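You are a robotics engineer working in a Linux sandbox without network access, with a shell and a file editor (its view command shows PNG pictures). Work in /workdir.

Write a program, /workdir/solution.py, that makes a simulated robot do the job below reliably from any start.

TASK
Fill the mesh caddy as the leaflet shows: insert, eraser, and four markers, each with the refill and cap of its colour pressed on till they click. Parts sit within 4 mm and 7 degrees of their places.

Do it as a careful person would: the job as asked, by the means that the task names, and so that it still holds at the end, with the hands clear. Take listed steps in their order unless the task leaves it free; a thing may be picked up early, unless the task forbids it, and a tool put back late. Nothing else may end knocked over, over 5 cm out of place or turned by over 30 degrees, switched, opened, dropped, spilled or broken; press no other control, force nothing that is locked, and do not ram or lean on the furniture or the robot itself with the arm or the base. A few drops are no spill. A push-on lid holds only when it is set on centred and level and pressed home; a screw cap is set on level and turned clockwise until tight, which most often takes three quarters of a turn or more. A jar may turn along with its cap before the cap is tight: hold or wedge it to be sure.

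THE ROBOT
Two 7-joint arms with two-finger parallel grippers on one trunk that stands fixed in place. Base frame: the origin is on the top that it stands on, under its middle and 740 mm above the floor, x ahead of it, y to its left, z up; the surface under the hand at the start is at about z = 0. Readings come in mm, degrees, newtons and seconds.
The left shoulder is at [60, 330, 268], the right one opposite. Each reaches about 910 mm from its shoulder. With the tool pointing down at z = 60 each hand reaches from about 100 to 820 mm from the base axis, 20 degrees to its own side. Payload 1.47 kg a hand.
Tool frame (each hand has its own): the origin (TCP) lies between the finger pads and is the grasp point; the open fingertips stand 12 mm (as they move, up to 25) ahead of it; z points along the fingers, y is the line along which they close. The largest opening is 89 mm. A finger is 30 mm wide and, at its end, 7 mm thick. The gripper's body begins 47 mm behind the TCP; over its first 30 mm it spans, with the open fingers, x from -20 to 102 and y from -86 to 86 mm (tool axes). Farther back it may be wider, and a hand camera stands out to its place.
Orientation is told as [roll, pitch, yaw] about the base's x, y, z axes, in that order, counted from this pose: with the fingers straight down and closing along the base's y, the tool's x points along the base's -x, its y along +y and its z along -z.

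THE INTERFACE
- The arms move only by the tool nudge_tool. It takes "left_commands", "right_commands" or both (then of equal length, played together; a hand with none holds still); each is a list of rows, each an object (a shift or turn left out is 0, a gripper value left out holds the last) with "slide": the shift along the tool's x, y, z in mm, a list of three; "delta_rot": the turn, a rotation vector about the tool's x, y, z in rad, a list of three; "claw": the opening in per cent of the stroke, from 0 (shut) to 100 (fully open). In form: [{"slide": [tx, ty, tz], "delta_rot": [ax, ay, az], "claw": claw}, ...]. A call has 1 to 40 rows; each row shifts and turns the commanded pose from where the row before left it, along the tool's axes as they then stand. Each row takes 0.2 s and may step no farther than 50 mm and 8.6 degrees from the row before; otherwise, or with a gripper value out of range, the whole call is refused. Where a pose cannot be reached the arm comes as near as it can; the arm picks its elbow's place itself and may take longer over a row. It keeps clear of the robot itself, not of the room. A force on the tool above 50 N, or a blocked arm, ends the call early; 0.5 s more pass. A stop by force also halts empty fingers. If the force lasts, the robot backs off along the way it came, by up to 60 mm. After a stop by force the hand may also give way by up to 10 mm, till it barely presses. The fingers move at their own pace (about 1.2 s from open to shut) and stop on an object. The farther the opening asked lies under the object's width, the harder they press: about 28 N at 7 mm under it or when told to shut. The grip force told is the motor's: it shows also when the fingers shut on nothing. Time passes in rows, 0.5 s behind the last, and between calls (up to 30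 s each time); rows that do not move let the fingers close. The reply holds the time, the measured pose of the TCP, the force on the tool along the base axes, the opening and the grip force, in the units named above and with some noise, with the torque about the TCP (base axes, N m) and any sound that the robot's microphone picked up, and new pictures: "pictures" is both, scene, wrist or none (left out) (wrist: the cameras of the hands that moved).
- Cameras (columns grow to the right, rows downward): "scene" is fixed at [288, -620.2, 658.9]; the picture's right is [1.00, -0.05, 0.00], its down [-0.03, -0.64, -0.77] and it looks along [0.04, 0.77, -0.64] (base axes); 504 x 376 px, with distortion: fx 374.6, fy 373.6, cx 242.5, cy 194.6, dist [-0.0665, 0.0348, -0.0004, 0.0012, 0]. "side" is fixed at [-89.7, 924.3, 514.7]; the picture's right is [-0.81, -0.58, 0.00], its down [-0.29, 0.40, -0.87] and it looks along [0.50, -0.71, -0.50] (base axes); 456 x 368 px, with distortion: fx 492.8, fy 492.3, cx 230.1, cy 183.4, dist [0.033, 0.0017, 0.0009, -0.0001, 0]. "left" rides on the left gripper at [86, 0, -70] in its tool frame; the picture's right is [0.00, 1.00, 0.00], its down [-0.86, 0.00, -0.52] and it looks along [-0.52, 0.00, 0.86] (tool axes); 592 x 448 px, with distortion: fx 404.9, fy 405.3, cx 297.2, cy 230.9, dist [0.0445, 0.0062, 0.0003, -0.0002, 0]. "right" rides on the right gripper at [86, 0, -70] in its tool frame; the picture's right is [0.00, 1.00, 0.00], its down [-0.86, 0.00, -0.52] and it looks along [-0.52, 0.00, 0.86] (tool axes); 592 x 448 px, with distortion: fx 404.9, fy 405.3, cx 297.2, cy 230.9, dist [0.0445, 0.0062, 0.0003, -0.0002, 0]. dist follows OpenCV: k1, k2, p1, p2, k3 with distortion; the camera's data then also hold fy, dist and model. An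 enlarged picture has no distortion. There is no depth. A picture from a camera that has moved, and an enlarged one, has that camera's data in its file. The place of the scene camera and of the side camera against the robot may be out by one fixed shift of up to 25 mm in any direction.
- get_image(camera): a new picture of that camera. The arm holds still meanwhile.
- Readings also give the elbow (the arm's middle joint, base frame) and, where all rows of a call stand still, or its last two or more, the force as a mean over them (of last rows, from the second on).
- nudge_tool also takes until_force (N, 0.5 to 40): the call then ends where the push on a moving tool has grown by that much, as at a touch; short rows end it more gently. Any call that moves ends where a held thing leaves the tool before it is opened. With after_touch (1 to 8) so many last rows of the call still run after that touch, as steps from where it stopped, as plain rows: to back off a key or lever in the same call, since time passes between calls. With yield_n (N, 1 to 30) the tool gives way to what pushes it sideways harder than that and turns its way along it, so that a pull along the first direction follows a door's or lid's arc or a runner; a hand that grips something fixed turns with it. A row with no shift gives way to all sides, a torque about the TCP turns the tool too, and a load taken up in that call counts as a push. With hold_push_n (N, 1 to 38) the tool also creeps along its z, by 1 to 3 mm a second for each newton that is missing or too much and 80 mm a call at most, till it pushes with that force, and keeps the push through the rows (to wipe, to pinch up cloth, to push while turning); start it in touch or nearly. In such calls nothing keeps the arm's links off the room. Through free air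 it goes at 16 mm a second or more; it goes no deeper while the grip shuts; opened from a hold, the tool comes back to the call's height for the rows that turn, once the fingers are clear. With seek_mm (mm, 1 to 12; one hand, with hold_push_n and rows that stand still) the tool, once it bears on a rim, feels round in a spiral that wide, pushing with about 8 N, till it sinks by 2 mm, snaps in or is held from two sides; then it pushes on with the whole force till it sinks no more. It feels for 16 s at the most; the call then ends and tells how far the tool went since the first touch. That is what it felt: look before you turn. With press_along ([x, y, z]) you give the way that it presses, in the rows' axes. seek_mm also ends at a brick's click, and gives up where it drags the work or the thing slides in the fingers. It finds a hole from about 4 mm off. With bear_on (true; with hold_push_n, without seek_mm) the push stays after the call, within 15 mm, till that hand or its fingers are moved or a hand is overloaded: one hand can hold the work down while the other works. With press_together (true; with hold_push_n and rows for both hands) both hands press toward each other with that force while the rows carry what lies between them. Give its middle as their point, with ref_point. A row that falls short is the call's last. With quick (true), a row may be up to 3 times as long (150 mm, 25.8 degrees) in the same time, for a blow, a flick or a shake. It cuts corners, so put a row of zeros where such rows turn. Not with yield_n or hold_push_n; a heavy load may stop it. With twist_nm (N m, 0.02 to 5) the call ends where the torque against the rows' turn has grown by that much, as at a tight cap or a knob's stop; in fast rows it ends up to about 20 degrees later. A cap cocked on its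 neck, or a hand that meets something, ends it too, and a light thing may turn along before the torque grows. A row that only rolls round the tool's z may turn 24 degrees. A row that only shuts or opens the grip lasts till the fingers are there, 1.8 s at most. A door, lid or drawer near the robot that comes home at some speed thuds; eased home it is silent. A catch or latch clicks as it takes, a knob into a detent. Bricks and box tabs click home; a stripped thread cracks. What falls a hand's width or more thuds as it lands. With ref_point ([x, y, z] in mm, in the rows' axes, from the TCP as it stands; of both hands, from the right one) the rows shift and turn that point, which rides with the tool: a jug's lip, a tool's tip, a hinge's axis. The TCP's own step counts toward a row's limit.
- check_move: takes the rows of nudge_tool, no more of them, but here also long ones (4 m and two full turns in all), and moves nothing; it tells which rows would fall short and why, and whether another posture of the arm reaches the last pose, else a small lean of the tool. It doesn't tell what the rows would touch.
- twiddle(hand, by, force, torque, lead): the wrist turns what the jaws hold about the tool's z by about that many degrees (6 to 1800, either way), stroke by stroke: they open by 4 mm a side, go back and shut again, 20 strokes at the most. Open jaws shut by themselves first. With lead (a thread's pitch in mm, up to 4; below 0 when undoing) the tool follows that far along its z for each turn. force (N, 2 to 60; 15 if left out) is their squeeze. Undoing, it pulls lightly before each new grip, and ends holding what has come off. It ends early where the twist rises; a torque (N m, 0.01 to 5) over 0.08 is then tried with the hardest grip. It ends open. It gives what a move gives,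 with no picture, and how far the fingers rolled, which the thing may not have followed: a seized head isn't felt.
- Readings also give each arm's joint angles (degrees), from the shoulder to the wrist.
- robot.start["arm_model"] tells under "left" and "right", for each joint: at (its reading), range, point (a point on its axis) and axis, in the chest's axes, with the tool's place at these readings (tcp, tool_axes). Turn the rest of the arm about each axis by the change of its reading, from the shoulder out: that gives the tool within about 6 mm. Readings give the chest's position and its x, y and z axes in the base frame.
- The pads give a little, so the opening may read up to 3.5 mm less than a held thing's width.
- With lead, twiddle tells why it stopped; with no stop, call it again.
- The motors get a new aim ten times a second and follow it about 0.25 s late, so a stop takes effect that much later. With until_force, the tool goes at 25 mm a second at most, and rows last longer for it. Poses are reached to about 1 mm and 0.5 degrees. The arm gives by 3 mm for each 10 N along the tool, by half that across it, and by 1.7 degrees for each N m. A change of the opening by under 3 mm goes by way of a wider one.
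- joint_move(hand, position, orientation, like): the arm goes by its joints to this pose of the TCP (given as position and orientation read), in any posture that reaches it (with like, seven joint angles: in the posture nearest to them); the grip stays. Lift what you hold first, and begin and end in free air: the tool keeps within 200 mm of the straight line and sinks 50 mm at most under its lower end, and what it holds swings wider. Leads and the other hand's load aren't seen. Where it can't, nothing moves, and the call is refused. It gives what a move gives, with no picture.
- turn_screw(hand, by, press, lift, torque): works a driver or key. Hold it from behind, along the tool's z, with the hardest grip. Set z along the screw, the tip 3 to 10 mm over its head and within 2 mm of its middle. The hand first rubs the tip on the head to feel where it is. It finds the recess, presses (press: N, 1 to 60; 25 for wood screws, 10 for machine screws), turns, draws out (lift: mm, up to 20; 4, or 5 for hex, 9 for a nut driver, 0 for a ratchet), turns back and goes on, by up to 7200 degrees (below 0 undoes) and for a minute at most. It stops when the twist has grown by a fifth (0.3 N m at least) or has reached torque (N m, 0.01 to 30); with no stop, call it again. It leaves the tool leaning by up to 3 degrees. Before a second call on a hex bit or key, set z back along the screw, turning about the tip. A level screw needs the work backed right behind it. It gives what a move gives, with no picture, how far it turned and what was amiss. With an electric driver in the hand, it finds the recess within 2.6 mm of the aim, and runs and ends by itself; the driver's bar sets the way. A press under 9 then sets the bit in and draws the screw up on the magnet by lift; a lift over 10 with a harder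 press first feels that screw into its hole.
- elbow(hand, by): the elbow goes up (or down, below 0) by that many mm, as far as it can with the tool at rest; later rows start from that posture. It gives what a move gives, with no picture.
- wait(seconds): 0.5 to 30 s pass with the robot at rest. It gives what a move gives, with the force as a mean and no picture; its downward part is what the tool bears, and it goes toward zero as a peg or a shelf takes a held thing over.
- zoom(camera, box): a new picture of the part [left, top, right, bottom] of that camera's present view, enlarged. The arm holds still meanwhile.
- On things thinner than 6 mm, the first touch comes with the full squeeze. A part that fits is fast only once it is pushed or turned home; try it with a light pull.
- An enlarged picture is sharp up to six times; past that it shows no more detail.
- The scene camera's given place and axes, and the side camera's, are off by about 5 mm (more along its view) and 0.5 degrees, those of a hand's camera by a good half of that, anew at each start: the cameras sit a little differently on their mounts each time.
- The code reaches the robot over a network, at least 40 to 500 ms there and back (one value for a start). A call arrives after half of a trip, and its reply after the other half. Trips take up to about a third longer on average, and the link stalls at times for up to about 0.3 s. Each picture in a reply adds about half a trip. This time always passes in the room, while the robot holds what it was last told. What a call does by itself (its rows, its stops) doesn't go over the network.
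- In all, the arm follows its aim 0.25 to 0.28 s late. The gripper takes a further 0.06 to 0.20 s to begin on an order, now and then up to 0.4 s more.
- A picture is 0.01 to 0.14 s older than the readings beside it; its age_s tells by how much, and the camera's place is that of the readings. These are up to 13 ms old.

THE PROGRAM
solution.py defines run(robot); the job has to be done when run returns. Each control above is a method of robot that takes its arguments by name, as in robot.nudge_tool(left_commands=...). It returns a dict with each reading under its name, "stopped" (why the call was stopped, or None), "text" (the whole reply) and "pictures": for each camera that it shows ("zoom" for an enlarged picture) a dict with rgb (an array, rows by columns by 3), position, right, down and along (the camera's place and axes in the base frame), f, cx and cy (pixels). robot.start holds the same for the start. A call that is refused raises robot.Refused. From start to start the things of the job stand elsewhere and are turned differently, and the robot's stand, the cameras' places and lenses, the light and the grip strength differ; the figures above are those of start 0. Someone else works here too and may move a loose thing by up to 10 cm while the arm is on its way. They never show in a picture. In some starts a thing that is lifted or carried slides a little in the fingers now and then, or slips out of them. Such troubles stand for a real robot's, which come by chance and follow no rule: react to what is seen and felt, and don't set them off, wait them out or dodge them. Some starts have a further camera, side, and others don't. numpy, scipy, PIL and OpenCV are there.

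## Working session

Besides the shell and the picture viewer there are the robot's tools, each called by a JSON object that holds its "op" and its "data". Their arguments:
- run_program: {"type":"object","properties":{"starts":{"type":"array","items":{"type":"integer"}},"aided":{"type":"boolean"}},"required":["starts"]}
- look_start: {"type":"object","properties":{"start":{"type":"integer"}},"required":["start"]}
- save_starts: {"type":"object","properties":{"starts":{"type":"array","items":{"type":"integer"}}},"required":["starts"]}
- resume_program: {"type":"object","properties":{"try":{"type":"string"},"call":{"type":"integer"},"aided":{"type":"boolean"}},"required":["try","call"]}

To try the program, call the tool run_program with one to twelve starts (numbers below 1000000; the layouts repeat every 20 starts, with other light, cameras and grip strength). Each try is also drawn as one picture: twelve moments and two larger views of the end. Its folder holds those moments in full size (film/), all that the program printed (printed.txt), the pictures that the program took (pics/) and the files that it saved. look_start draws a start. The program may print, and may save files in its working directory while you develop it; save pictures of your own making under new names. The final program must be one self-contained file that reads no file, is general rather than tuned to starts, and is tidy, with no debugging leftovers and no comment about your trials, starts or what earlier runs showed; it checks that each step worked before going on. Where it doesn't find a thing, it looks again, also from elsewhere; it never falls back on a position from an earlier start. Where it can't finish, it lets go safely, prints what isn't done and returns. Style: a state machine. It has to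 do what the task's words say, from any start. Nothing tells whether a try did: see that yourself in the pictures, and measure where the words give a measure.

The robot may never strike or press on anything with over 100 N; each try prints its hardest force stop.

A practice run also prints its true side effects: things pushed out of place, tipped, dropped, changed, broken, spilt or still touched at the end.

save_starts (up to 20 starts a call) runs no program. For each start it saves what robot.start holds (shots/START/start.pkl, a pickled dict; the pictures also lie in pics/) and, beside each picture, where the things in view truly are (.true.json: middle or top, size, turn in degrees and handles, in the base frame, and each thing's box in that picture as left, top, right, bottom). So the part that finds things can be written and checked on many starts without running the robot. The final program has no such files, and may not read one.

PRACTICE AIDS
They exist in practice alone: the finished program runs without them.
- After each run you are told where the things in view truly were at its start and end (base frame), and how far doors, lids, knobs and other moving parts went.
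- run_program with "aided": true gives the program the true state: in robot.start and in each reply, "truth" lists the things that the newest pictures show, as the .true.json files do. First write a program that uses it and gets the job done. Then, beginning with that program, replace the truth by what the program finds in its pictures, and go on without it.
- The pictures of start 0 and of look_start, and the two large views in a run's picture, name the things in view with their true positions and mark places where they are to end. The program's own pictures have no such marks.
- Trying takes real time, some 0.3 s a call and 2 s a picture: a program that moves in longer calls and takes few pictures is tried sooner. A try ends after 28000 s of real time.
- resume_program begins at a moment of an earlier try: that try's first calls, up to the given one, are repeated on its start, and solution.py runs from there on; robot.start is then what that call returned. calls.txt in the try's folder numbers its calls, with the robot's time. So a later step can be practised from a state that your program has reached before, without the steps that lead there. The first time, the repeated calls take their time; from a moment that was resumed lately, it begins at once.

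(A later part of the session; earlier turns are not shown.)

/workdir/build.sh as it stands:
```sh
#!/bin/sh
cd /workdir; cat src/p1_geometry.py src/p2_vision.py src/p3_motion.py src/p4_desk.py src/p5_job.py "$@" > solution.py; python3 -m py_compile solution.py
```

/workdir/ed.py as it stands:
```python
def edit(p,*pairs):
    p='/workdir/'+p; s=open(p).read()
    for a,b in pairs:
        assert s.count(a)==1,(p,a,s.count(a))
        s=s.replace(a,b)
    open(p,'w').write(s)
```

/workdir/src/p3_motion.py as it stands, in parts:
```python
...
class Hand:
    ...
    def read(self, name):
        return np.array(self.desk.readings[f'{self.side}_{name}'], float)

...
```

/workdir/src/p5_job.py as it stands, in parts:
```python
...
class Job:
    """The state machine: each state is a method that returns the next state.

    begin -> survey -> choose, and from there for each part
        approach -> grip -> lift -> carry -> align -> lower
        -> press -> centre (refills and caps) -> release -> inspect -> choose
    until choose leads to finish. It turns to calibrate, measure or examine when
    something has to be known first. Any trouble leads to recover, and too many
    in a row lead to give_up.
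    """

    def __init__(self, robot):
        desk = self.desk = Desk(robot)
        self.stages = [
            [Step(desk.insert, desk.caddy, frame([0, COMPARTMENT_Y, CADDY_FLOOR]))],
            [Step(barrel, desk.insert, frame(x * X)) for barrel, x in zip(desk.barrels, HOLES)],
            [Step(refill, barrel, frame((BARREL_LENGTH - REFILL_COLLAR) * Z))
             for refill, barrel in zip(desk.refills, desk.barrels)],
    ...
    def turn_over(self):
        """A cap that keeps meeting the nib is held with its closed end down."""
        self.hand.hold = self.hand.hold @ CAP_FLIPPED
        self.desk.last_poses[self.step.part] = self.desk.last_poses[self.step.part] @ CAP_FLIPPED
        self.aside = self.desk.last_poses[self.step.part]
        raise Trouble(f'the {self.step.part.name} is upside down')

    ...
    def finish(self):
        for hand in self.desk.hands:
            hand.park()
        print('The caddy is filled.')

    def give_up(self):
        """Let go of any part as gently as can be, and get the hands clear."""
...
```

```bash
cd /workdir && sed -n 300,600p src/p5_job.py
```

```text
        steps = self.open_steps()
        if not steps:
            return self.finish
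        for self.step in steps:
            if self.step.part in self.desk.doubtful:
                return self.examine
        options = product((self.best_way, self.way_round), steps)
        for planner, self.step in sorted(options, key=lambda option: option[1].part not in self.desk.strays):
            way = planner(self.step)
            if way:
                (self.hand, self.plans, self.aside), self.planned = way, self.step.part.pose
                self.width = span(self.step.part, inverse(self.plans[0].path[-1]) @ self.planned)
                if self.uncalibrated():
                    return self.calibrate
                located = self.desk.measured and self.step.base is not self.desk.caddy
                return self.approach if located or self.aside is not None else self.measure
        raise Trouble(f'there is no way to take and seat the {steps[0].part.name}')

    def uncalibrated(self):
        """The hands whose cameras have to be calibrated now, while the insert's holes are free."""
        return [hand for hand in self.desk.hands
                if not hand.calibrated and (hand is self.hand or self.desk.insert in self.done)]

    def calibrate(self):
        for hand in self.uncalibrated():
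            self.desk.calibrate(hand)
        return self.choose

    def examine(self):
        desk, part = self.desk, self.step.part
        self.hand = self.hands_for(part)[0]
        if part in desk.strays:
            desk.locate(self.hand, part)
        if part.kind == 'cap' and not part.upright:
            desk.tell_ends(self.hand, part)
        desk.doubtful.remove(part)
        return self.choose

    def measure(self):
        self.desk.measure_caddy(self.hand)
        return self.approach

    def approach(self):
        """Come down to just over the part and see exactly where it is."""
        hand, part = self.hand, self.step.part
        hand.other.park()
        hand.travel(self.plans)
        hand.open_to(self.width + FINGER_ROOM)
        planned, path = self.planned, hand.path
        views = [self.desk.look(hand)]
        self.come_down((part.pose @ inverse(planned) @ path)[1])
        views.append(self.desk.look(hand))
        # Seen in part, the insert may have been taken for one hole further on.
        further = [part.pose @ frame(side * HOLE_PITCH * X) for side in (-1, 1)]
        starts = further if part.kind == 'insert' else AROUND @ part.pose
        if part not in self.desk.strays and self.desk.refine(part, views, NEARLY_STILL, starts) < FOUND:
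            self.desk.unseat(part)
            self.desk.strays.add(part)
            raise Trouble(f'the {part.name} is not where it was')
        self.grasp = inverse(planned) @ path[-1]
        hand.path = part.pose @ inverse(planned) @ path
        if np.isinf(hand.crowding(hand.path[None], gripper_around(self.width), ignore=part, margin=0)[0]):
            raise Trouble(f'there is too little room around the {part.name}')
        return self.grip

    def grip(self):
        hand, part = self.hand, self.step.part
        work = hand.path[-1]
        self.come_down(work + 0.2 * (hand.path[1] - work))
        hand.settle(fingertip(hand.opening) * Z[None])
        if not hand.slide(work, 2, guard=4) and hand.pose[2, 3] - work[2, 3] > 3:
            hand.shun()
            raise Trouble(f'the fingers met something at the {part.name}')
        hand.open_to(0)
        self.check_grip()
        # The pads centre and align the part; only the error in their plane remains.
        error = untwist(inverse(hand.pose) @ work) * [1, 0, 1, 0, 1, 0]
        hand.load, hand.hold = part, twist(error) @ inverse(self.grasp)
        in_seat = self.needs_pressing(part)
        self.desk.unseat(part)
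        self.misses = 0
        self.desk.sounds.clear()
        return self.press if in_seat else self.lift

    def lift(self):
        """Raise the part; one that lies at the foot of the arm is first drawn away from it."""
        hand, column = self.hand, self.hand.arm.column
        part = hand.load.at(hand.aim @ hand.hold)
        spheres = part.spheres(frame(30 * Z) @ part.pose)
        lack = COLUMN_ROOM - clearance([column], spheres[:, :3], spheres[:, 3])
        if lack > 0:
            shift = frame(lack * unit((part.centre - column.centre) * [1, 1, 0]))
            hand.slide(frame(2 * Z) @ shift @ hand.aim, 4)
            hand.path = shift @ hand.path
        hand.withdraw()
        self.check_grip()
        return self.carry if self.aside is None else self.put_down

    def carry(self):
        hand, step = self.hand, self.step
        hand.other.park()
        hand.travel(self.plan_seating(hand, step, hand.hold))
        self.check_grip()
        self.landing = inverse(step.base.pose) @ hand.path[-1] @ hand.hold
        self.sight()
        self.come_down(hand.path[1] + 0.5 * (hand.path[0] - hand.path[1]))
        self.sight()
        self.come_down(hand.path[1])
        return self.align

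    def sight(self):
        """See how the part sits in the fingers and where its base is, and lay the path anew."""
        hand, step = self.hand, self.step
        view = self.desk.look(hand)
        self.check_grip()
        self.desk.refine_hold(view)
        if self.desk.absent(self.desk.caddy, view, seen=0.2):
            self.desk.put(self.desk.caddy, None)
            raise Trouble('the caddy is not where it was')
        if step.base is not self.desk.caddy:
            self.desk.refine(step.base, [view], SEATED, AROUND @ step.base.pose)
        paths = self.paths_to_seat(step, hand.hold, self.landing[None])
        if np.isinf(hand.crowding(paths, gripper_around(self.width), margin=-1)[0]):
            raise Trouble(f'there is too little room to seat the {step.part.name} as it is held')
        hand.path = paths[0]

    def align(self):
        """Bring the part exactly over its seat."""
        hand, part = self.hand, self.step.part
        self.sight()
        sideways = unit(hand.aim[:3, 1] * [1, 1, 0])
        offset = np.dot(SEARCH[self.misses], [np.cross(sideways, Z), sideways])
        hand.path = frame(HANDLING[part.kind].play * offset) @ hand.path
        hand.slide(hand.path[1], 5)
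        ends = np.outer([-1, 1], [0 if part.kind in ROUND else part.size[0] / 2, 0, 0])
        hand.settle(apply(hand.hold, ends))
        return self.lower

    def lower(self):
        """Feel the part into its seat."""
        hand, part = self.hand, self.step.part
        handling, (_, near, work) = HANDLING[part.kind], hand.path
        way = work - near
        inside = near + way * min((handling.entry + HOVER - handling.inside) / np.linalg.norm(way), 1)
        if hand.slide(inside, 1, guard=3):
            hand.slide(work, 2 if part.kind in ROUND else 1, guard=3)
        self.check_grip()
        if hand.aim[2, 3] > inside[2, 3] + 2:
            on_nib = part.kind == 'cap' and self.height_over_seat() > handling.entry - 4
            hand.slide(near, 5)
            self.misses += 1
            if on_nib and self.misses > 3:
                return self.turn_over
            if self.misses == len(SEARCH):
                self.misses, self.desk.measured = 0, False
                raise Trouble(f'the {part.name} does not go into the {self.step.base.name}')
            return self.align
        reaches_seat = self.landing[2, 3] < self.step.seat[2, 3] + 1
        return self.press if part.kind in CLICKING and reaches_seat else self.release

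    def turn_over(self):
        """A cap that keeps meeting the nib is held with its closed end down."""
        self.hand.hold = self.hand.hold @ CAP_FLIPPED
        self.desk.last_poses[self.step.part] = self.desk.last_poses[self.step.part] @ CAP_FLIPPED
        self.aside = self.desk.last_poses[self.step.part]
        raise Trouble(f'the {self.step.part.name} is upside down')

    def press(self):
        """Push the part down by small steps, and straight, until it clicks."""
        hand, down = self.hand, -self.step.base.axis
        for _ in range(25):
            if self.clicked() or -hand.read('ft_force') @ down > HARDEST_PUSH or self.height_over_seat() < -5:
                break
            drift = (hand.aim - hand.pose)[:3, 3]
            hand.slide(frame(down) @ hand.aim, lead=0.7 * (drift - down * (drift @ down)))
        hand.slide(frame(down * (down @ (hand.pose - hand.aim)[:3, 3])) @ hand.aim, 2)
        return self.centre if self.clicked() and self.desk.measured else self.release

    def centre(self):
        """Carry the marker back to the middle of its place: pressing shifts it in its hole."""
        hand, step = self.hand, self.step
        error = (self.place(step.part) - hand.aim @ hand.hold)[:3, 3] * [1, 1, 0]
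        hand.slide(frame(np.clip(error, -3, 3) + Z) @ hand.aim, 2)
        hand.settle(hand.hold[None, :3, 3], 0.6)
        self.desk.put(step.base, self.place(step.base))
        return self.release

    def release(self):
        hand, step = self.hand, self.step
        hand.open_to(self.width + FINGER_ROOM)
        self.assume_seated()
        hand.slide(frame(LIFT * step.base.axis) @ hand.aim, 5)
        return self.inspect

    def inspect(self):
        view = self.desk.look(self.hand)
        self.hand.withdraw()
        return self.judge([view])

    def revisit(self):
        return self.judge(self.desk.circle(self.hand, self.step.part.centre, 2 * [(240, 0)], (0.6,)))

    def judge(self, views):
        """See whether the part sits as it should."""
        step, part = self.step, self.step.part
        self.unchecked = False
        caught = [frame(5 * Z) @ part.pose, frame(10 * Z) @ part.pose, step.base.pose @ landings(step)[0][1]]
        if self.desk.refine(part, views, JUST_SEATED, caught) < FOUND and not self.clicked():
            self.desk.unseat(part)
            self.desk.strays.add(part)
            self.desk.measured = False
            raise Trouble(f'the {part.name} is not in the {step.base.name}')
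        error = untwist(inverse(step.seat) @ self.desk.seats[part][1])
        if not (self.clicked() if part.kind in CLICKING else np.all(np.abs(error) < TOLERANCE)):
            raise Trouble(f'the {part.name} is not home in the {step.base.name}')
        self.desk.seat(part, step.base, step.seat)
        self.done.add(part)
        self.setbacks = 0
        return self.choose

    def recover(self):
        """Get clear of the work and find out what the setback has left behind."""
        hand = self.hand
        self.desk.doubtful |= self.desk.strays
        if hand:
            if hand.load and not self.holds_part():
                self.assume_seated()
            if not hand.load and len(hand.path):
                hand.open_to(self.width + FINGER_ROOM)
            hand.withdraw()
        return self.survey if self.desk.missing() else self.resume()

    def resume(self):
        """After a setback a part is tried again as it is held, unless it hides a caddy to be measured."""
        if not (self.hand and self.hand.load):
            return self.choose
        located = self.desk.measured or self.step.base is not self.desk.caddy
        return self.carry if located and self.aside is None and self.setbacks % 3 else self.put_down

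    def put_down(self):
        """Lay the part aside as it lay before, so that it can be taken anew."""
        hand, part = self.hand, self.step.part
        before = self.desk.last_poses[part]
        spots = self.desk.free_poses(part, before, before[:3, 3])
        hand.other.park()
        for spot in spots if self.aside is None else [self.aside, *spots]:
            plans = self.plan_putting(hand, part, hand.hold, spot)
            if plans:
                break
        hand.travel(plans)
        self.come_down(hand.path[1])
        hand.settle(hand.hold[None, :3, 3])
        hand.slide(hand.path[2], 2, guard=3)
        hand.open_to(self.width + FINGER_ROOM)
        hand.load = None
        self.desk.put(part, spot)
        self.desk.doubtful |= self.desk.strays
        hand.withdraw()
        return self.choose

    def finish(self):
        for hand in self.desk.hands:
            hand.park()
        print('The caddy is filled.')

    def give_up(self):
        """Let go of any part as gently as can be, and get the hands clear."""
        self.desk.things = [thing for thing in self.desk.things if thing not in self.desk.missing()]
        for action in (self.put_down, self.let_go):
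            if self.hand and self.hand.load:
                with suppress(Trouble, self.desk.robot.Refused):
                    action()
        for hand in self.desk.hands:
            with suppress(Trouble, self.desk.robot.Refused):
                hand.park()
        print(f'Not done: {", ".join(part.name for part in self.steps if part not in self.done)}.')


def run(robot):
    Job(robot).run()
```

```bash
cd /workdir && ./build.sh && python3 -m pyflakes solution.py 2>&1 | head; cat mock.py; nproc
```

```text
python3.13: No module named pyflakes
"""mock.py LAYOUT [event ...]: kinematic stand-in for the robot, to find Python errors and logic loops.
event = state:part:what[:n]  what = movepart|movecaddy|moverack|drop|dropin|slide|vanish ; fires at the n-th entry"""
exec(open('/workdir/dev.py').read())
PAINT={'black':(25,25,28),'red':(190,30,35),'green':(30,120,60),'blue':(35,45,170),'yellow':(225,185,40),'white':(235,235,235)}
class Mock:
    class Refused(Exception): pass
    def __init__(m,s):
        st,_=survey(s); T=truth(s); m.rng=np.random.default_rng(s); m.clock=0
        r=FR(); r.start=st; m.job=Job(r); m.d=m.job.desk
        for t in m.d.things: t.pose=true_thing(t.name,T[t.name]).pose
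        m.steps={x.part:x for g in m.job.stages for x in g}
        m.H={h.side:h for h in m.d.hands}; m.q={k:h.posture for k,h in m.H.items()}
        m.cmd={k:h.arm.forward(m.q[k][None])[0][0] for k,h in m.H.items()}; m.w={k:88.8 for k in m.H}; m.held={k:None for k in m.H}; m.clicked=set()
        m.start={**st,**m.reply()}; m.calls=0
    def reply(m,stopped=None,heard=None,text=''):
        r=dict(clock=m.clock,stopped=stopped,heard=heard,text=text); m.calls=getattr(m,'calls',0)+1
        for k,T in m.cmd.items():
            r.update({k+'_position':T[:3,3].tolist(),k+'_orientation':Rotation.from_matrix((T@TOOL_DOWN)[:3,:3]).as_euler('xyz',degrees=True).tolist(),
                      k+'_width':m.w[k],k+'_joint angles':m.q[k].tolist(),k+'_ft_force':[0,0,0]})
        return r
    def wait(m,seconds): return m.reply()
    def check_move(m,**k): return m.reply()
    def go(m,k,T,q):
        q,ok=m.H[k].arm.solve(T[None],np.array([q],float),12)
        if not ok[0]: return False
        m.q[k],m.cmd[k]=q[0],T
        if m.held[k]: m.held[k][0].pose=T@m.held[k][1]
        return True
    def joint_move(m,hand,position,orientation,like):
        if not m.go(hand,frame(position,Rotation.from_euler('xyz',orientation,degrees=True).as_matrix())@TOOL_DOWN,like): raise m.Refused('no way')
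        return m.reply()
    def off(m,t):
        x=m.steps[t]
        if x.base.pose is None: return np.array([99.,99,0])
        return (inverse(x.base.pose@x.seat)@t.pose)[:3,3]
    def fall(m,t,scatter=False):
        o=m.off(t); x=m.steps[t]
        if np.hypot(*o[:2])<5 and not scatter:
            high=t.kind in CLICKING and t not in m.clicked
            m.d.seat(t,x.base,x.seat@frame((6 if t.kind=='cap' else 1)*high*Z)); return
        if t.kind not in ROUND and not scatter and abs(t.pose[2,0])>.9: return
        R=resting_poses(t); ax=2 if t.kind in ROUND else 0; c=t.centre*[1,1,0]
        P=R[m.rng.integers(1,len(R))] if scatter else R[np.argmax(R[:,:3,ax]@t.pose[:3,ax])]
        if scatter=='tumble': P=frame(t.size[1]/2*Z)@turn(Z,30)@turn(X,90) if t.kind not in ROUND else frame(4*Z)@P@turn(Y,-25)
        if not scatter and t.kind=='cap' and t.upright: P=frame()
        for i in range(300):
            t.pose=frame(c-t.at(P).centre*[1,1,0]+m.rng.normal(0,i,3)*[1,1,0])@P
            sp=t.spheres(t.pose)
            if not scatter or clearance(m.d.scenery(t),sp[:,:3],sp[:,3])>15: break
    def nudge_tool(m,left_commands=None,right_commands=None,until_force=None):
        k='left' if left_commands else 'right'; heard=None
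        assert 1<=len(left_commands or right_commands)<=40
        for row in left_commands or right_commands:
            sl,ro=np.array(row.get('slide',[0,0,0.])),np.array(row.get('delta_rot',[0,0,0.]))
            assert np.linalg.norm(sl)<=50 and np.linalg.norm(ro)<0.15
            before=m.cmd[k]
            if not m.go(k,m.cmd[k]@twist(np.r_[sl,np.degrees(ro)]),m.q[k]): return m.reply(text='out of reach')
            down=m.cmd[k][2,3]<before[2,3]-1e-6
            if m.held[k]:
                t=m.held[k][0]; o=m.off(t); aligned=np.hypot(*o[:2])<(5 if t.kind=='eraser' else 2.5)
                if t.kind in CLICKING and aligned and o[2]<0.3 and t not in m.clicked and not until_force: m.clicked.add(t); heard='snap'
                pts=apply(t.pose,t.vertices[::3]); hit=pts[:,2].min()<0 or (aligned and o[2]<(1 if t.kind in CLICKING else 0))
                hit|=not aligned and any(x.distance(pts).min()<-1 for x in m.d.known(t) if x.kind!='rack')
                if hit and until_force and down: return m.reply(stopped='force')
            if 'claw' in row:
                w=row['claw']*.888
                if m.held[k] and w>m.w[k]: t=m.held[k][0]; m.held[k]=None; m.fall(t)
                elif not m.held[k] and w<m.w[k]:
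                    for t in reversed(sorted(m.steps,key=lambda t:(t.kind=='cap',t.kind=='refill',t.kind=='barrel'))):
                        W=t.pose is not None and span(t,inverse(m.cmd[k])@t.pose)
                        if t.pose is not None and w<W<m.w[k] and t.distance(apply(m.cmd[k],np.array([[x,0,fingertip(W)-z] for x in (-14,0,14) for z in (1,10,20)]))).min()<-3:
                            m.d.seats.pop(t,None); m.held[k]=(t,inverse(m.cmd[k])@t.pose); w=W; break
                if not m.held[k] or w==span(*m.held[k]): m.w[k]=w
        return m.reply(heard=heard)
    def zoom(m,camera,box):
        k=592/(box[2]-box[0]); P=m.cmd[camera]@CAMERA_ON_TOOL; f=405*k
        img=np.full((448,592,3),135.); zb=np.full((448,592),np.inf)
        for t in (*m.d.known(),*m.d.scenery(None)[-4:],fingers(m.cmd[camera],m.w[camera])):
            for pc in t.pieces:
                L=apply(inverse(P)@t.pose,pc.vertices)
                if L[:,2].max()<5: continue
                px=L[:,:2]/np.maximum(L[:,2:],5)*f+[295.5,223.5]; a=np.clip(px.min(0)-2,0,[592,448]).astype(int); b=np.clip(px.max(0)+2,0,[592,448]).astype(int)
                if (b<=a).any(): continue
                v,u=np.mgrid[a[1]:b[1],a[0]:b[0]]; rays=unit(np.c_[(u.ravel()-295.5)/f,(v.ravel()-223.5)/f,np.ones(u.size)])@P[:3,:3].T
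                dep=pc.entry((P[:3,3]-t.pose[:3,3])@t.pose[:3,:3],rays@t.pose[:3,:3]).reshape(u.shape); near=dep<zb[v,u]
                hull=cv2.fillConvexPoly(np.zeros(u.shape,np.uint8),cv2.convexHull(((px-a)*16).astype(np.int32)),1,cv2.LINE_8,4)
                if L[:,2].min()>5: near&=hull>0
                col=PAINT.get(t.colour,(150,150,150)) if pc.tinted else {'insert':(150,155,170),'eraser':(30,30,30),'leaflet':(170,170,170),'rack':(160,160,160)}.get(t.kind,(215,215,215))
                zb[v[near],u[near]]=dep[near]; img[v[near],u[near]]=col
        img=cv2.GaussianBlur(img,(0,0),.6)+m.rng.normal(0,2,img.shape)
        return dict(text='',pictures=dict(zoom=dict(rgb=img.clip(0,255).astype(np.uint8),position=P[:3,3],right=P[:3,0],down=P[:3,1],along=P[:3,2],f=f,cx=295.5,cy=223.5)))
    def event(m,what,name):
        t=next(x for x in m.d.things if x.name==name); k=next((k for k in m.held if m.held[k]),None)
        if what.startswith('move'):
            t={'movecaddy':m.d.caddy,'moverack':m.d.rack}.get(what,t); p=t.pose
            group=[t]+[r for r in m.d.refills if t is m.d.rack and r not in m.d.seats and t.distance(r.point(0,0,5))<0]
            for i in range(500):
                M=frame(t.centre+m.rng.uniform(30,95)*heading(m.rng.uniform(0,360)))@turn(Z,m.rng.uniform(-25,25))@frame(-t.centre); sp=t.spheres(M@p)
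                if clearance([x for x in m.d.scenery(t) if x not in m.d.seats and x not in group],sp[:,:3],sp[:,3])>15: break
            for x in group: m.d.put(x,M@x.pose)
        elif k and what=='slide':
            pv=frame(10*Z); m.held[k]=(t,pv@twist([1,0,4,0,5,0])@inverse(pv)@m.held[k][1]); t.pose=m.cmd[k]@m.held[k][1]
        elif k:
            m.held[k]=None; m.w[k]=0.
            if what=='vanish': t.pose=None
            else: m.fall(t,what in ('drop','tumble') and what)
if __name__=='__main__':
    m=Mock(int(sys.argv[1])); events=[e.replace('-',' ').split(':') for e in sys.argv[2:]]; seen={}; trace=[]; t0=time.time()
    def wrap(name):
        f=getattr(Job,name)
        def g(self):
            part=self.step.part.name if self.step else ''; n=seen[name,part]=seen.get((name,part),0)+1
            for e in events:
                if e[0]==name and part.endswith(e[1]) and len(e)<5 and n==int((e+[1])[3]): m.event(e[2],part); print(' EVENT',e,part); e+=[1,1]
            if name in ('survey','revisit','put_down','give_up','measure'): print('  ',name,part,f'{time.time()-t0:.0f}s',flush=True)
            return f(self)
        setattr(Job,name,g)
    for n in 'survey choose calibrate approach examine measure put_down grip lift carry align lower press release inspect revisit recover give_up'.split(): wrap(n)
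    import faulthandler; faulthandler.dump_traceback_later(550,exit=True)
    run(m)
    print(sys.argv[1:],f'{time.time()-t0:.0f}s',m.calls,'calls; not seated:',[t.name for t in m.steps if t not in m.d.seats or (t.kind in CLICKING and t not in m.clicked)])
2
```

```bash
cd /workdir && export OMP_NUM_THREADS=1 OPENBLAS_NUM_THREADS=1; (timeout 560 python3 mock.py 1 > /tmp/m1.txt 2>&1; timeout 300 python3 mock.py 3 > /tmp/m3.txt 2>&1) & (timeout 560 python3 mock.py 2 > /tmp/m2.txt 2>&1; timeout 300 python3 mock.py 5 carry:insert:tumble carry:red-cap:drop > /tmp/m5.txt 2>&1); wait; tail -n 20 /tmp/m1.txt /tmp/m2.txt /tmp/m3.txt /tmp/m5.txt
```

```text
==> /tmp/m1.txt <==
   survey  0s
   measure insert 16s
   put_down green barrel 45s
   measure eraser 99s
The caddy is filled.
['1'] 106s 497 calls; not seated: []

==> /tmp/m2.txt <==
   survey  0s
   measure insert 15s
   measure eraser 95s
The caddy is filled.
['2'] 102s 492 calls; not seated: []

==> /tmp/m3.txt <==
   survey  0s
   measure insert 18s
   measure eraser 99s
The caddy is filled.
['3'] 107s 484 calls; not seated: []

==> /tmp/m5.txt <==
   survey  0s
   measure insert 15s
 EVENT ['carry', 'insert', 'tumble'] insert
Setback: the insert is not in the fingers.
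   revisit insert 17s
Setback: the insert is not in the caddy.
   survey insert 18s
   put_down insert 62s
   put_down insert 71s
   measure insert 79s
   measure green barrel 90s
 EVENT ['carry', 'red cap', 'drop'] red cap
Setback: the red cap is not in the fingers.
   revisit red cap 149s
Setback: the red cap is not in the red barrel.
   survey red cap 150s
   measure red cap 156s
   measure eraser 178s
The caddy is filled.
['5', 'carry:insert:tumble', 'carry:red-cap:drop'] 186s 699 calls; not seated: []
```

```bash
cd /workdir && cat dry.py dry2.py remix.py ed.py endcheck.py src/x_log.py src/x_drop.py
```

```text
exec(open('/workdir/dev.py').read())
class FR:
    class Refused(Exception): pass
def lean_of(T,axis): return round(np.degrees(np.arctan2(T[:3,0]@axis,-T[:3,2]@axis)))
for s in map(int,sys.argv[1:]):
    st,out=survey(s); T=truth(s); r=FR(); r.start=st; job=Job(r); d=job.desk
    for t in d.things:
        if t.name in T: t.pose=true_thing(t.name,T[t.name]).pose
        else: print('no truth',t.name)
    msg=[]; t0=time.time()
    while True:
        steps=job.open_steps()
        if not steps: break
        for step in steps:
            w=job.best_way(step)
            if w: break
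            msg.append('!'+step.part.name)
        if not w:
            w=job.way_round(step); msg.append(f'ASIDE {w and (w[0].side,w[2][:3,3].round(),w[2][:3,2].round(1))}')
            if w: step.part.pose=w[2]; continue
        if w:
            h,pl,_=w; hold=inverse(pl[0].path[-1])@step.part.pose
            se=job.plan_seating(h,step,hold)
            drop=(inverse(step.base.pose@step.seat)@se[0].path[-1]@hold)[2,3] if se else -1
            msg.append(f"{step.part.name[:3]}{step.part.kind[0].upper()}:{h.side[0]}{lean_of(pl[0].path[-1],step.part.axis)}/{pl[0].cost:.0f}/{se[0].cost if se else -1:.0f}"+(f"^{drop:.0f}" if abs(drop)>.5 else ''))
        d.seat(step.part,step.base,step.seat); job.done.add(step.part)
    print(s,f'{time.time()-t0:.0f}s',' '.join(msg),flush=True)
exec(open('/workdir/dev.py').read()); exec(open('/workdir/remix.py').read())
for s in range(*map(int,sys.argv[1:])):
    st,out=survey(s%20); P=remix(s); r=FR(); r.start=st; job=Job(r); d=job.desk
    for t in d.things: t.pose=P[t.name]
    msg=[]; t0=time.time(); worst=0
    while True:
        steps=job.open_steps()
        if not steps: break
        for step in steps:
            w=job.best_way(step)
            if w: break
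        if not w:
            for step in steps:
                w=job.way_round(step)
                if w: break
            at=step.part.centre.round().tolist()
            if w: msg.append(f'aside {step.part.name}{at}'); step.part.pose=w[2]; continue
            msg.append(f'NOWAY {step.part.name}{at} caddy{d.caddy.centre.round().tolist()} {np.degrees(np.arctan2(d.caddy.pose[1,0],d.caddy.pose[0,0])):.0f}')
        d.seat(step.part,step.base,step.seat); job.done.add(step.part)
    print(s,f'{time.time()-t0:.0f}s',' | '.join(msg),flush=True)
"""remix(seed): a random layout made from the 20 known ones (dev only)"""
_TT=[truth(s) for s in range(20)]
def remix(seed):
    rng=np.random.default_rng(seed)
    while True:
        placed={}
        for name in ['leaflet','caddy','rack',*(c+' barrel' for c in COLOURS),'insert','eraser',*(c+' cap' for c in COLOURS)]:
            for k in range(200):
                src=name if 'cap' not in name else COLOURS[rng.integers(4)]+' cap'
                T=_TT[rng.integers(20)]; t=dict(T[src]); kind=name.split()[-1]
                t['centre']=np.array(t['centre'],float)+rng.normal(0,[8,25,0] if kind=='leaflet' else [25,25,0])
                t['yaw']=rng.uniform(-180,180) if kind in('caddy','insert','eraser','cap') else t['yaw']+rng.normal(0,2 if kind=='leaflet' else 8)
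                if kind=='cap': t['tilt'],t['centre'][2]=(90,11.2) if rng.random()<.03 else (0,22.5)
                th=true_thing(name,t); sp=th.spheres(th.pose)
                if kind=='leaflet' or (clearance(list(placed.values()),sp[:,:3],sp[:,3])>21 and clearance(COLS,sp[:,:3],sp[:,3])>12 and clearance(MAST,sp[:,:3],sp[:,3])>25 and sp[:,0].min()>20 and (clearance([BACK_CORNERS],sp[:,:3],sp[:,3])>0)): break
            else: break
            placed[name]=th
        else: break
    P={n:t.pose for n,t in placed.items()}
    for c,p in zip(('blue','black','green','red'),slot_poses(placed['rack'])[::-1]): P[c+' refill']=p
    return P
def edit(p,*pairs):
    p='/workdir/'+p; s=open(p).read()
    for a,b in pairs:
        assert s.count(a)==1,(p,a,s.count(a))
        s=s.replace(a,b)
    open(p,'w').write(s)
"""stdin rows: start cx cy cyaw  ix iy iyaw  ex ey eyaw  + 4 x (x y) of the markers"""
import sys,numpy as np
for l in sys.stdin:
    v=list(map(float,l.split()))
    if not v: continue
    a=np.radians(v[3]); R=np.array([[np.cos(a),np.sin(a)],[-np.sin(a),np.cos(a)]]); f=lambda p,w:np.linalg.norm(R@(np.array(p)-v[1:3])-w)
    print(int(v[0]),f'insert {f(v[4:6],(0,32.4)):.1f} mm {(v[6]-v[3]+90)%180-90:.0f} deg, eraser {f(v[7:9],(0,-29.5)):.1f} mm {(v[9]-v[3]+90)%180-90:.0f} deg, markers',[round(float(f(v[10+2*i:12+2*i],(36*i-54,32.4))),1) for i in range(4)])


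# ---- dev logging (never in the final file)
import sys, time, pickle, traceback
_moves = []; _snaps = []; _RESUME = None
def _plain(r): return {k: v for k, v in r.items() if k not in ('pictures', 'text', 'truth', 'arm_model')}
_L = open('log.txt', 'w'); _truth = {}; _views = []; _T0 = time.time()
_NAMES = {'mesh caddy': 'caddy', 'pen insert': 'insert', 'board eraser': 'eraser', 'refill rack': 'rack'}
def _short(n): return _NAMES.get(n, n.replace(' marker', ' ').replace(' pen', ' ').replace('  ', ' '))
def log(*a): print(*a, file=_L, flush=True)
def _r(v, n=1): return str(np.round(np.asarray(v, float), n).tolist()).replace(' ', '')
def _err(th):
    t = _truth.get(th.name)
    if t is None or th.pose is None: return ''
    e = th.centre - t['centre']
    if th.kind in ROUND: extra = f"tilt {angle_between(th.axis, Z):.1f}/{t['tilt']}"
    else: extra = f"yaw {(np.degrees(np.arctan2(th.pose[1,0], th.pose[0,0])) - t['yaw'] + 90) % 180 - 90:.1f} tilt {t['tilt']}"
    return f'ERR{_r(e)} {extra}'
class _Robot:
    def __init__(s, robot): s._r = robot; s.n = 0; s.start = robot.start; s.Refused = robot.Refused; s.pic = 0; s.last = robot.start
    def __getattr__(s, name):
        def f(**k):
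            before = s.last
            try: r = getattr(s._r, name)(**k)
            except s.Refused as e:
                log('    REFUSED', name, str(e)[:60], _r(k.get('position', 0), 0), _r(k.get('like', 0), 0))
                if name == 'joint_move': _moves.append((s.n, k, _plain(before), None))
                raise
            s.n += 1
            if 'left_position' in r: s.last = r
            if name == 'joint_move':
                _moves.append((s.n, k, _plain(before), _plain(r))); q = np.array(r[k['hand'] + '_joint angles']); way = np.abs(q - before[k['hand'] + '_joint angles']).max()
                if np.abs(q - k['like']).max() > 12 or r['clock'] - before['clock'] > 3 + way / 25: log(f"    #{s.n} ODD joint_move {r['clock'] - before['clock']:.1f}s from {_r(before[k['hand'] + '_joint angles'], 0)} like {_r(k['like'], 0)} got {_r(q, 0)}")
            if name == 'zoom':
                _truth.clear(); _truth.update({_short(t['name']): t for t in r.get('truth') or []}); s.pic += 1
            if r.get('stopped') or r.get('heard'): log(f'    #{s.n} {name} t={r.get("clock")} stopped={str(r.get("stopped"))[:110]} heard={r.get("heard")}')
            if 'would fall short' in r['text'] or 'out of reach' in r['text']: log('    TEXT', r['text'][-300:].replace('\n', ' '))
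            return r
        return f
def _wrap(cls, name, after):
    f = getattr(cls, name)
    def g(self, *a, **k):
        r = f(self, *a, **k); after(self, r, *a, **k); return r
    setattr(cls, name, g)
def _save(hand, view, *a):
    d = hand.desk
    _views.append(dict(n=d.robot.pic, call=d.robot.n, side=hand.side, reported=view.reported, mount=hand.mount, opening=hand.opening, focal=view.focal, centre=view.centre,
                       hold=hand.hold if hand.load else None, load=hand.load and hand.load.name, things={t.name: t.pose for t in d.known()}, truth=dict(_truth),
                       png=cv2.imencode('.png', np.clip(view.rgb * 120, 0, 255).astype(np.uint8))[1]))
_wrap(Hand, 'view', _save)
_wrap(Desk, 'refine', lambda s, m, th, v, sp, *a: log(f'    v{s.robot.pic} refine {th.name} [{m:.2f},{v[-1].outline(th, s.scenery(th)).share if th.pose is not None else 0:.2f}] {_r(th.centre) if th.pose is not None else None} {_err(th)}'))
_f = Desk.refine_hold
def _rh(s, view):
    h0 = view.hand.hold; e0 = _err(view.load); p0 = view.load.pose; _f(s, view); r = np.linalg.norm(apply(view.load.pose - p0, view.load.vertices), axis=1).max()
    log(f'    v{s.robot.pic} hold {r:.2f} change {_r(untwist(view.hand.hold @ inverse(h0))[[0, 2, 4]])} before {e0} after {_err(view.load)}' + (' SLID' if r > 3 else ''))
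Desk.refine_hold = _rh
_wrap(Desk, 'calibrate', lambda s, r, h: log(f'    mount {h.side} {_r(untwist(h.mount), 2)} {_err(s.insert)}'))
_wrap(Desk, 'search', lambda s, r, v, n: log('    search', len(v), 'unknown', [t.name for t in s.unknown()]))
_wrap(Desk, 'locate', lambda s, r, h, p: log(f'    v{s.robot.pic} located {p.name} stray={p in s.strays} {_r(p.centre, 0)} up={_r(p.pose[2, :3], 2)} {_err(p)}'))
_ff = find_fallen
def find_fallen(t, v, o):
    p, q = _ff(t, v, o); log(f'    find_fallen {t.name} views={len(v)} q={q:.2f}', p is not None and (_r(t.at(p).centre, 0), _err(t.at(p)))); return p, q
_wrap(Desk, 'review', lambda s, r, v: r and log(f'    v{s.robot.pic} gone', [t.name for t in r]))
_wrap(Hand, 'settle', lambda s, r, p, *a: log(f'    settle {_r((apply(s.aim, p) - apply(s.pose, p))[0])}'))
_put = Desk.put
def _lp(s, th, pose):
    if pose is not None and th.pose is not None and th not in s.seats and sys._getframe(1).f_code.co_name == 'review':
        e0 = _err(th); _put(s, th, pose); log(f'    v{s.robot.pic} review moved {th.name} {e0} -> {_err(th)}')
    else: _put(s, th, pose)
Desk.put = _lp
def _state(name):
    f = getattr(Job, name)
    def g(self):
        h = self.hand; d = self.desk
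        info = f"{self.step.part.name} {h.side} w={h.opening} F={_r(h.read('ft_force'))}" if h else ''
        if name in ('lower', 'press', 'release') and h.load: info += f' over={self.height_over_seat():.1f} misses={self.misses}'
        if name in ('lift', 'align') and h.load: a = h.hold[:3, 2]; info += f' lean={np.degrees(np.arctan2(a[0], -a[2])):.0f}'
        log(f"#{d.robot.n} t={d.readings['clock']} r={time.time() - _T0:.0f} {name} {info}")
        with suppress(ValueError): _snaps.append(_snapshot(self, name))
        try: return f(self)
        except Trouble as e: log('  TROUBLE', e); raise
    setattr(Job, name, g)
for _n in ('survey', 'choose', 'calibrate', 'approach', 'examine', 'measure', 'put_down', 'turn_over', 'grip', 'lift', 'carry', 'align', 'lower', 'press', 'centre', 'release', 'inspect', 'revisit', 'recover', 'finish', 'give_up'):
    if hasattr(Job, _n): _state(_n)
def run(robot):
    r = _Robot(robot)
    try:
        if _RESUME:
            import base64, zlib
            start, snap = pickle.loads(zlib.decompress(base64.b64decode(_RESUME)))
            r.start = {**robot.start, **snap['readings'], **start, 'pictures': {k: {'rgb': np.zeros(v)} for k, v in start['shapes'].items()}}; r.n = snap['call']; r.last = r.start
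            job = Job(r); _restore(job, snap); job.begin = getattr(job, snap['state']); job.run()
        else: Job(r).run()
    except Exception: log(traceback.format_exc()); print('CRASH', traceback.format_exc()[-400:])
    pickle.dump(_views, open('views.pkl', 'wb'))
    start = {k: r.start[k] for k in ('arm_model', 'chest position', 'chest axes')}; start['shapes'] = {k: v['rgb'].shape for k, v in r.start['pictures'].items()}
    pickle.dump((start, _snaps, _moves), open('snaps.pkl', 'wb'))


# ---- dev drop injection (never in the final file)
_DROPS = {}; _DROP_KINDS = ('barrel', 'refill', 'cap')
_swing = Hand.swing
def _drop_swing(s, pose, posture):
    if not _DROPS:
        g = _DROPS['rng'] = np.random.default_rng(int(s.desk.robot.start['pictures']['scene']['rgb'].sum()) % 100003)
        for k in _DROP_KINDS: _DROPS[f'{COLOURS[g.integers(4)]} {k}'] = 1
        _DROPS['eraser'] = 1
        _DROPS['insert'] = 1
    if s.load and _DROPS.pop(s.load.name, None):
        f = _DROPS['rng'].uniform(0.6, 1); mid = s.posture + f * (posture - s.posture)
        with suppress(s.desk.robot.Refused): _swing(s, s.arm.forward(mid[None])[0][0], mid)
        log(f'    DROP {s.load.name} f={f:.2f} at {_r(s.load.at(s.pose @ s.hold).centre, 0)}')
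        s.open_to(s.opening + 8); s.open_to(0)
        raise Trouble('injected drop')
    _swing(s, pose, posture)
Hand.swing = _drop_swing
```

```bash
cd /workdir && python3 - <<'E'
exec(open('ed.py').read())
edit('src/p5_job.py',("""    until choose leads to finish. It turns to calibrate, measure or examine when
    something has to be known first. Any trouble leads to recover, and too many
    in a row lead to give_up.
""","""    until choose leads to finish. It turns to calibrate, measure, examine or revisit
    when something has to be known first. A part that needs another grasp goes by
    way of put_down, a cap held upside down by way of turn_over. Any trouble leads
    to recover, and too many in a row lead to give_up.
"""))
E
./build.sh; export OMP_NUM_THREADS=1 OPENBLAS_NUM_THREADS=1; (timeout 570 python3 dry.py 0 1 2 3 4 5 6 7 8 9 > /tmp/d1.txt 2>&1) & (timeout 570 python3 dry.py 10 11 12 13 14 15 16 17 18 19 > /tmp/d2.txt 2>&1); wait; cat /tmp/d1.txt /tmp/d2.txt
```

```text
0 37s insI:r-15/12/29^4 greB:l-40/24/16 bluB:r-60/13/25 redB:l-40/23/17 blaB:l-50/22/17 greR:r0/11/17 bluR:r0/11/19 redR:r0/9/18 blaR:r0/9/17 greC:r-15/15/19 bluC:r-15/10/22 redC:r0/13/20 blaC:r0/9/19 eraE:l-15/14/28^9
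1 48s insI:r-15/12/30^4 blaB:l-40/17/17 redB:l-40/18/19 !green barrel bluB:l-40/16/20 !green barrel ASIDE ('right', array([312., 200.,  10.]), array([1., 0., 0.])) greB:l-60/17/21 greR:r-15/18/17 bluR:r-15/18/20 redR:l0/12/19 blaR:r-15/15/20 greC:r-15/12/19 bluC:l-15/11/20 redC:r-30/16/26 blaC:r-30/16/28 eraE:l-30/16/31^9
2 36s insI:r-15/11/28^4 blaB:l-40/16/17 redB:l-40/16/20 bluB:l-40/12/20 greB:l-40/17/20 greR:r0/14/17 bluR:r0/13/19 redR:r0/12/19 blaR:r0/12/18 greC:l-15/10/17 bluC:l-15/13/20 redC:r-15/11/21 blaC:r-60/47/25 eraE:l-15/10/28^9
3 38s insI:r-15/12/28^4 blaB:l-50/18/17 redB:l-30/19/19 bluB:l-40/14/19 greB:r-40/12/17 greR:r0/14/17 bluR:r0/14/19 redR:r0/12/19 blaR:r0/12/18 greC:l0/10/17 bluC:r-15/18/21 redC:l-15/10/20 blaC:r-30/15/23 eraE:l-15/10/28^9
4 36s insI:r-15/10/28^4 blaB:l-40/18/17 redB:l-60/23/21 bluB:l-50/14/20 greB:l-40/22/20 greR:r0/13/17 bluR:r0/13/19 redR:r0/11/19 blaR:r0/12/18 greC:r-15/17/18 bluC:r-15/11/21 redC:r-15/13/21 blaC:r-15/15/20 eraE:l0/10/26^8
5 34s insI:r0/9/29^4 greB:l-30/22/16 bluB:l-40/20/20 redB:l-30/20/20 blaB:l-60/27/22 blaR:r0/12/17 redR:r0/11/19 bluR:r0/11/18 greR:r0/10/17 blaC:r-30/13/20 redC:r0/10/20 bluC:r15/11/20 greC:r0/10/18 eraE:l-15/29/28^9
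6 34s insI:r-15/11/28^4 greB:l-40/25/17 bluB:r-50/11/17 redB:l-30/18/19 blaB:l-40/16/20 blaR:r0/13/16 redR:r0/12/18 bluR:r0/12/18 greR:r0/11/17 blaC:r-30/22/18 redC:r-30/12/23 bluC:r-15/12/21 greC:r0/14/18 eraE:l0/20/31^8
7 30s insI:l-15/12/28^4 blaB:l-60/15/18 redB:l-30/17/18 bluB:l-50/15/18 greB:l-60/27/19 greR:r0/12/16 bluR:r0/12/18 redR:r0/10/19 blaR:r0/10/18 greC:r-15/13/17 bluC:r-30/18/25 redC:l0/9/20 blaC:r0/9/19 eraE:l0/23/26^8
8 36s insI:r-15/13/30^4 blaB:r-60/16/17 redB:l-40/18/18 bluB:l-40/12/21 greB:l-60/11/19 blaR:r0/13/17 redR:r0/13/20 bluR:r0/12/19 greR:r0/12/18 blaC:l0/9/20 redC:r-15/12/23 bluC:l0/8/20 greC:r0/17/20 eraE:l0/15/31^8
9 38s insI:r-15/10/29^4 greB:r-40/13/16 bluB:l-40/17/22 redB:l-30/22/30 blaB:l-60/15/61 greR:r0/14/16 bluR:r0/13/18 redR:r0/12/19 blaR:r0/12/18 greC:r-15/15/18 bluC:l-15/10/20 redC:l0/10/19 blaC:l0/11/19 eraE:l-15/20/30^9
10 34s insI:r-15/10/27^4 blaB:r-40/13/16 redB:l-40/24/19 bluB:r-50/13/17 greB:l-40/23/19 greR:r0/13/16 bluR:r0/12/18 redR:r0/11/18 blaR:r0/11/17 greC:r-15/11/17 bluC:r0/9/19 redC:r15/10/20 blaC:r-30/12/20 eraE:l-15/14/28^9
11 38s insI:r-15/11/29^4 blaB:l-40/14/16 redB:l-30/15/17 bluB:l-60/15/21 greB:l-40/13/18 blaR:r0/15/17 redR:r0/13/19 bluR:r0/13/20 greR:r0/13/19 blaC:r-30/11/18 redC:r-30/23/25 bluC:r-15/10/22 greC:l0/9/17 eraE:r-15/12/28^9
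12 40s insI:r15/24/32^4 blaB:l-50/17/17 redB:l-40/26/17 bluB:l-60/16/19 greB:l-60/32/19 blaR:r-15/15/16 redR:r0/14/19 bluR:r-15/13/18 greR:r-15/12/18 blaC:r0/12/17 redC:r-15/9/21 bluC:l-15/12/20 greC:r-30/13/22 eraE:l-30/19/32^9
13 36s insI:r15/11/30^4 blaB:l-40/16/17 redB:r-60/12/18 bluB:r-50/12/18 greB:l-60/14/26 greR:r-30/18/16 blaR:r-30/16/17 bluR:r-15/17/19 redR:r-15/18/20 greC:r-15/11/18 blaC:r-15/11/19 bluC:l0/9/19 redC:l-30/58/27 eraE:l-15/10/28^9
14 35s insI:r-15/10/27^4 blaB:l-60/19/19 redB:l-40/24/20 bluB:r-40/13/19 greB:l-40/20/20 greR:r0/13/16 bluR:r0/15/18 redR:r0/10/18 blaR:r0/11/17 greC:r-30/13/18 bluC:r-15/13/21 redC:r0/9/19 blaC:r-30/11/21 eraE:l15/10/28^9
15 36s insI:r-15/11/28^4 blaB:l-60/24/17 redB:l-40/19/18 bluB:l-40/14/20 greB:r-40/13/17 blaR:r-15/15/15 redR:r0/14/18 bluR:r-15/13/17 greR:r-15/12/16 blaC:r0/25/17 redC:l-15/13/22 bluC:r-15/10/20 greC:r-30/13/18 eraE:l-15/13/28^9
16 36s insI:r-30/10/29^4 greB:r-50/14/17 bluB:r-60/14/18 redB:l-40/15/19 blaB:l-40/12/19 blaR:r-15/16/17 redR:r-15/18/20 bluR:r-15/12/22 greR:r-15/14/24 blaC:r-45/12/18 redC:r-15/11/23 bluC:r-30/15/26 greC:r-15/9/25 eraE:r-15/11/53^8
17 35s insI:r-30/13/29^4 greB:l-40/19/16 bluB:r-60/14/19 redB:l-40/17/20 blaB:l-60/19/20 blaR:r0/13/16 redR:r0/12/18 bluR:r0/11/18 greR:r0/11/17 blaC:r0/11/17 redC:r-15/13/21 bluC:l-15/10/21 greC:l0/10/19 eraE:l-15/14/28^9
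18 37s insI:r-15/10/28^4 greB:l-40/27/17 bluB:r-60/15/19 redB:l-40/25/18 blaB:l-40/18/18 blaR:r0/14/16 redR:r0/13/18 bluR:r0/12/18 greR:r0/12/17 blaC:r-30/12/19 redC:r15/10/20 bluC:r-15/10/21 greC:r15/10/19 eraE:l-15/15/30^9
19 39s insI:r0/17/30^4 greB:l-40/30/16 bluB:l-40/18/17 redB:l-40/18/18 blaB:l-60/20/27 greR:r0/14/17 bluR:r0/14/19 redR:r0/11/19 blaR:r0/12/18 greC:l0/9/16 bluC:r-15/13/22 redC:r-30/14/26 blaC:l-15/10/18 eraE:l0/23/26^8
```

```bash
cd /workdir
rm -rf src_pre032; cp -r src src_pre032; ./build.sh src/x_snap.py src/x_log.py src/x_drop.py; cat rep.py
```

```text
"""rep.py RUN: one short block per start"""
import sys,glob,re
for d in sorted(glob.glob(f'/workdir/runs/{sys.argv[1]}_start*'),key=lambda p:int(p.split('start')[-1])):
    try: L=open(d+'/log.txt').read().splitlines()
    except OSError: continue
    states=[l for l in L if l.startswith('#')]
    print('==',d.split('/')[-1],states[-1][:40],'refused',sum('REFUSED' in l for l in L),'odd',sum('ODD' in l for l in L),'misses',sum(' lower ' in l and 'misses=0' not in l for l in L))
    last=''
    for l in L:
        if l.startswith('#'): last=' '.join(l.split()[:1]+l.split()[3:7])
        elif 'TROUBLE' in l or 'Error' in l or 'held thing left' in l or ('heard=' in l and 'heard=None' not in l and 'heard=snap' not in l): print('  ',last,'|',l.strip()[:130])
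```

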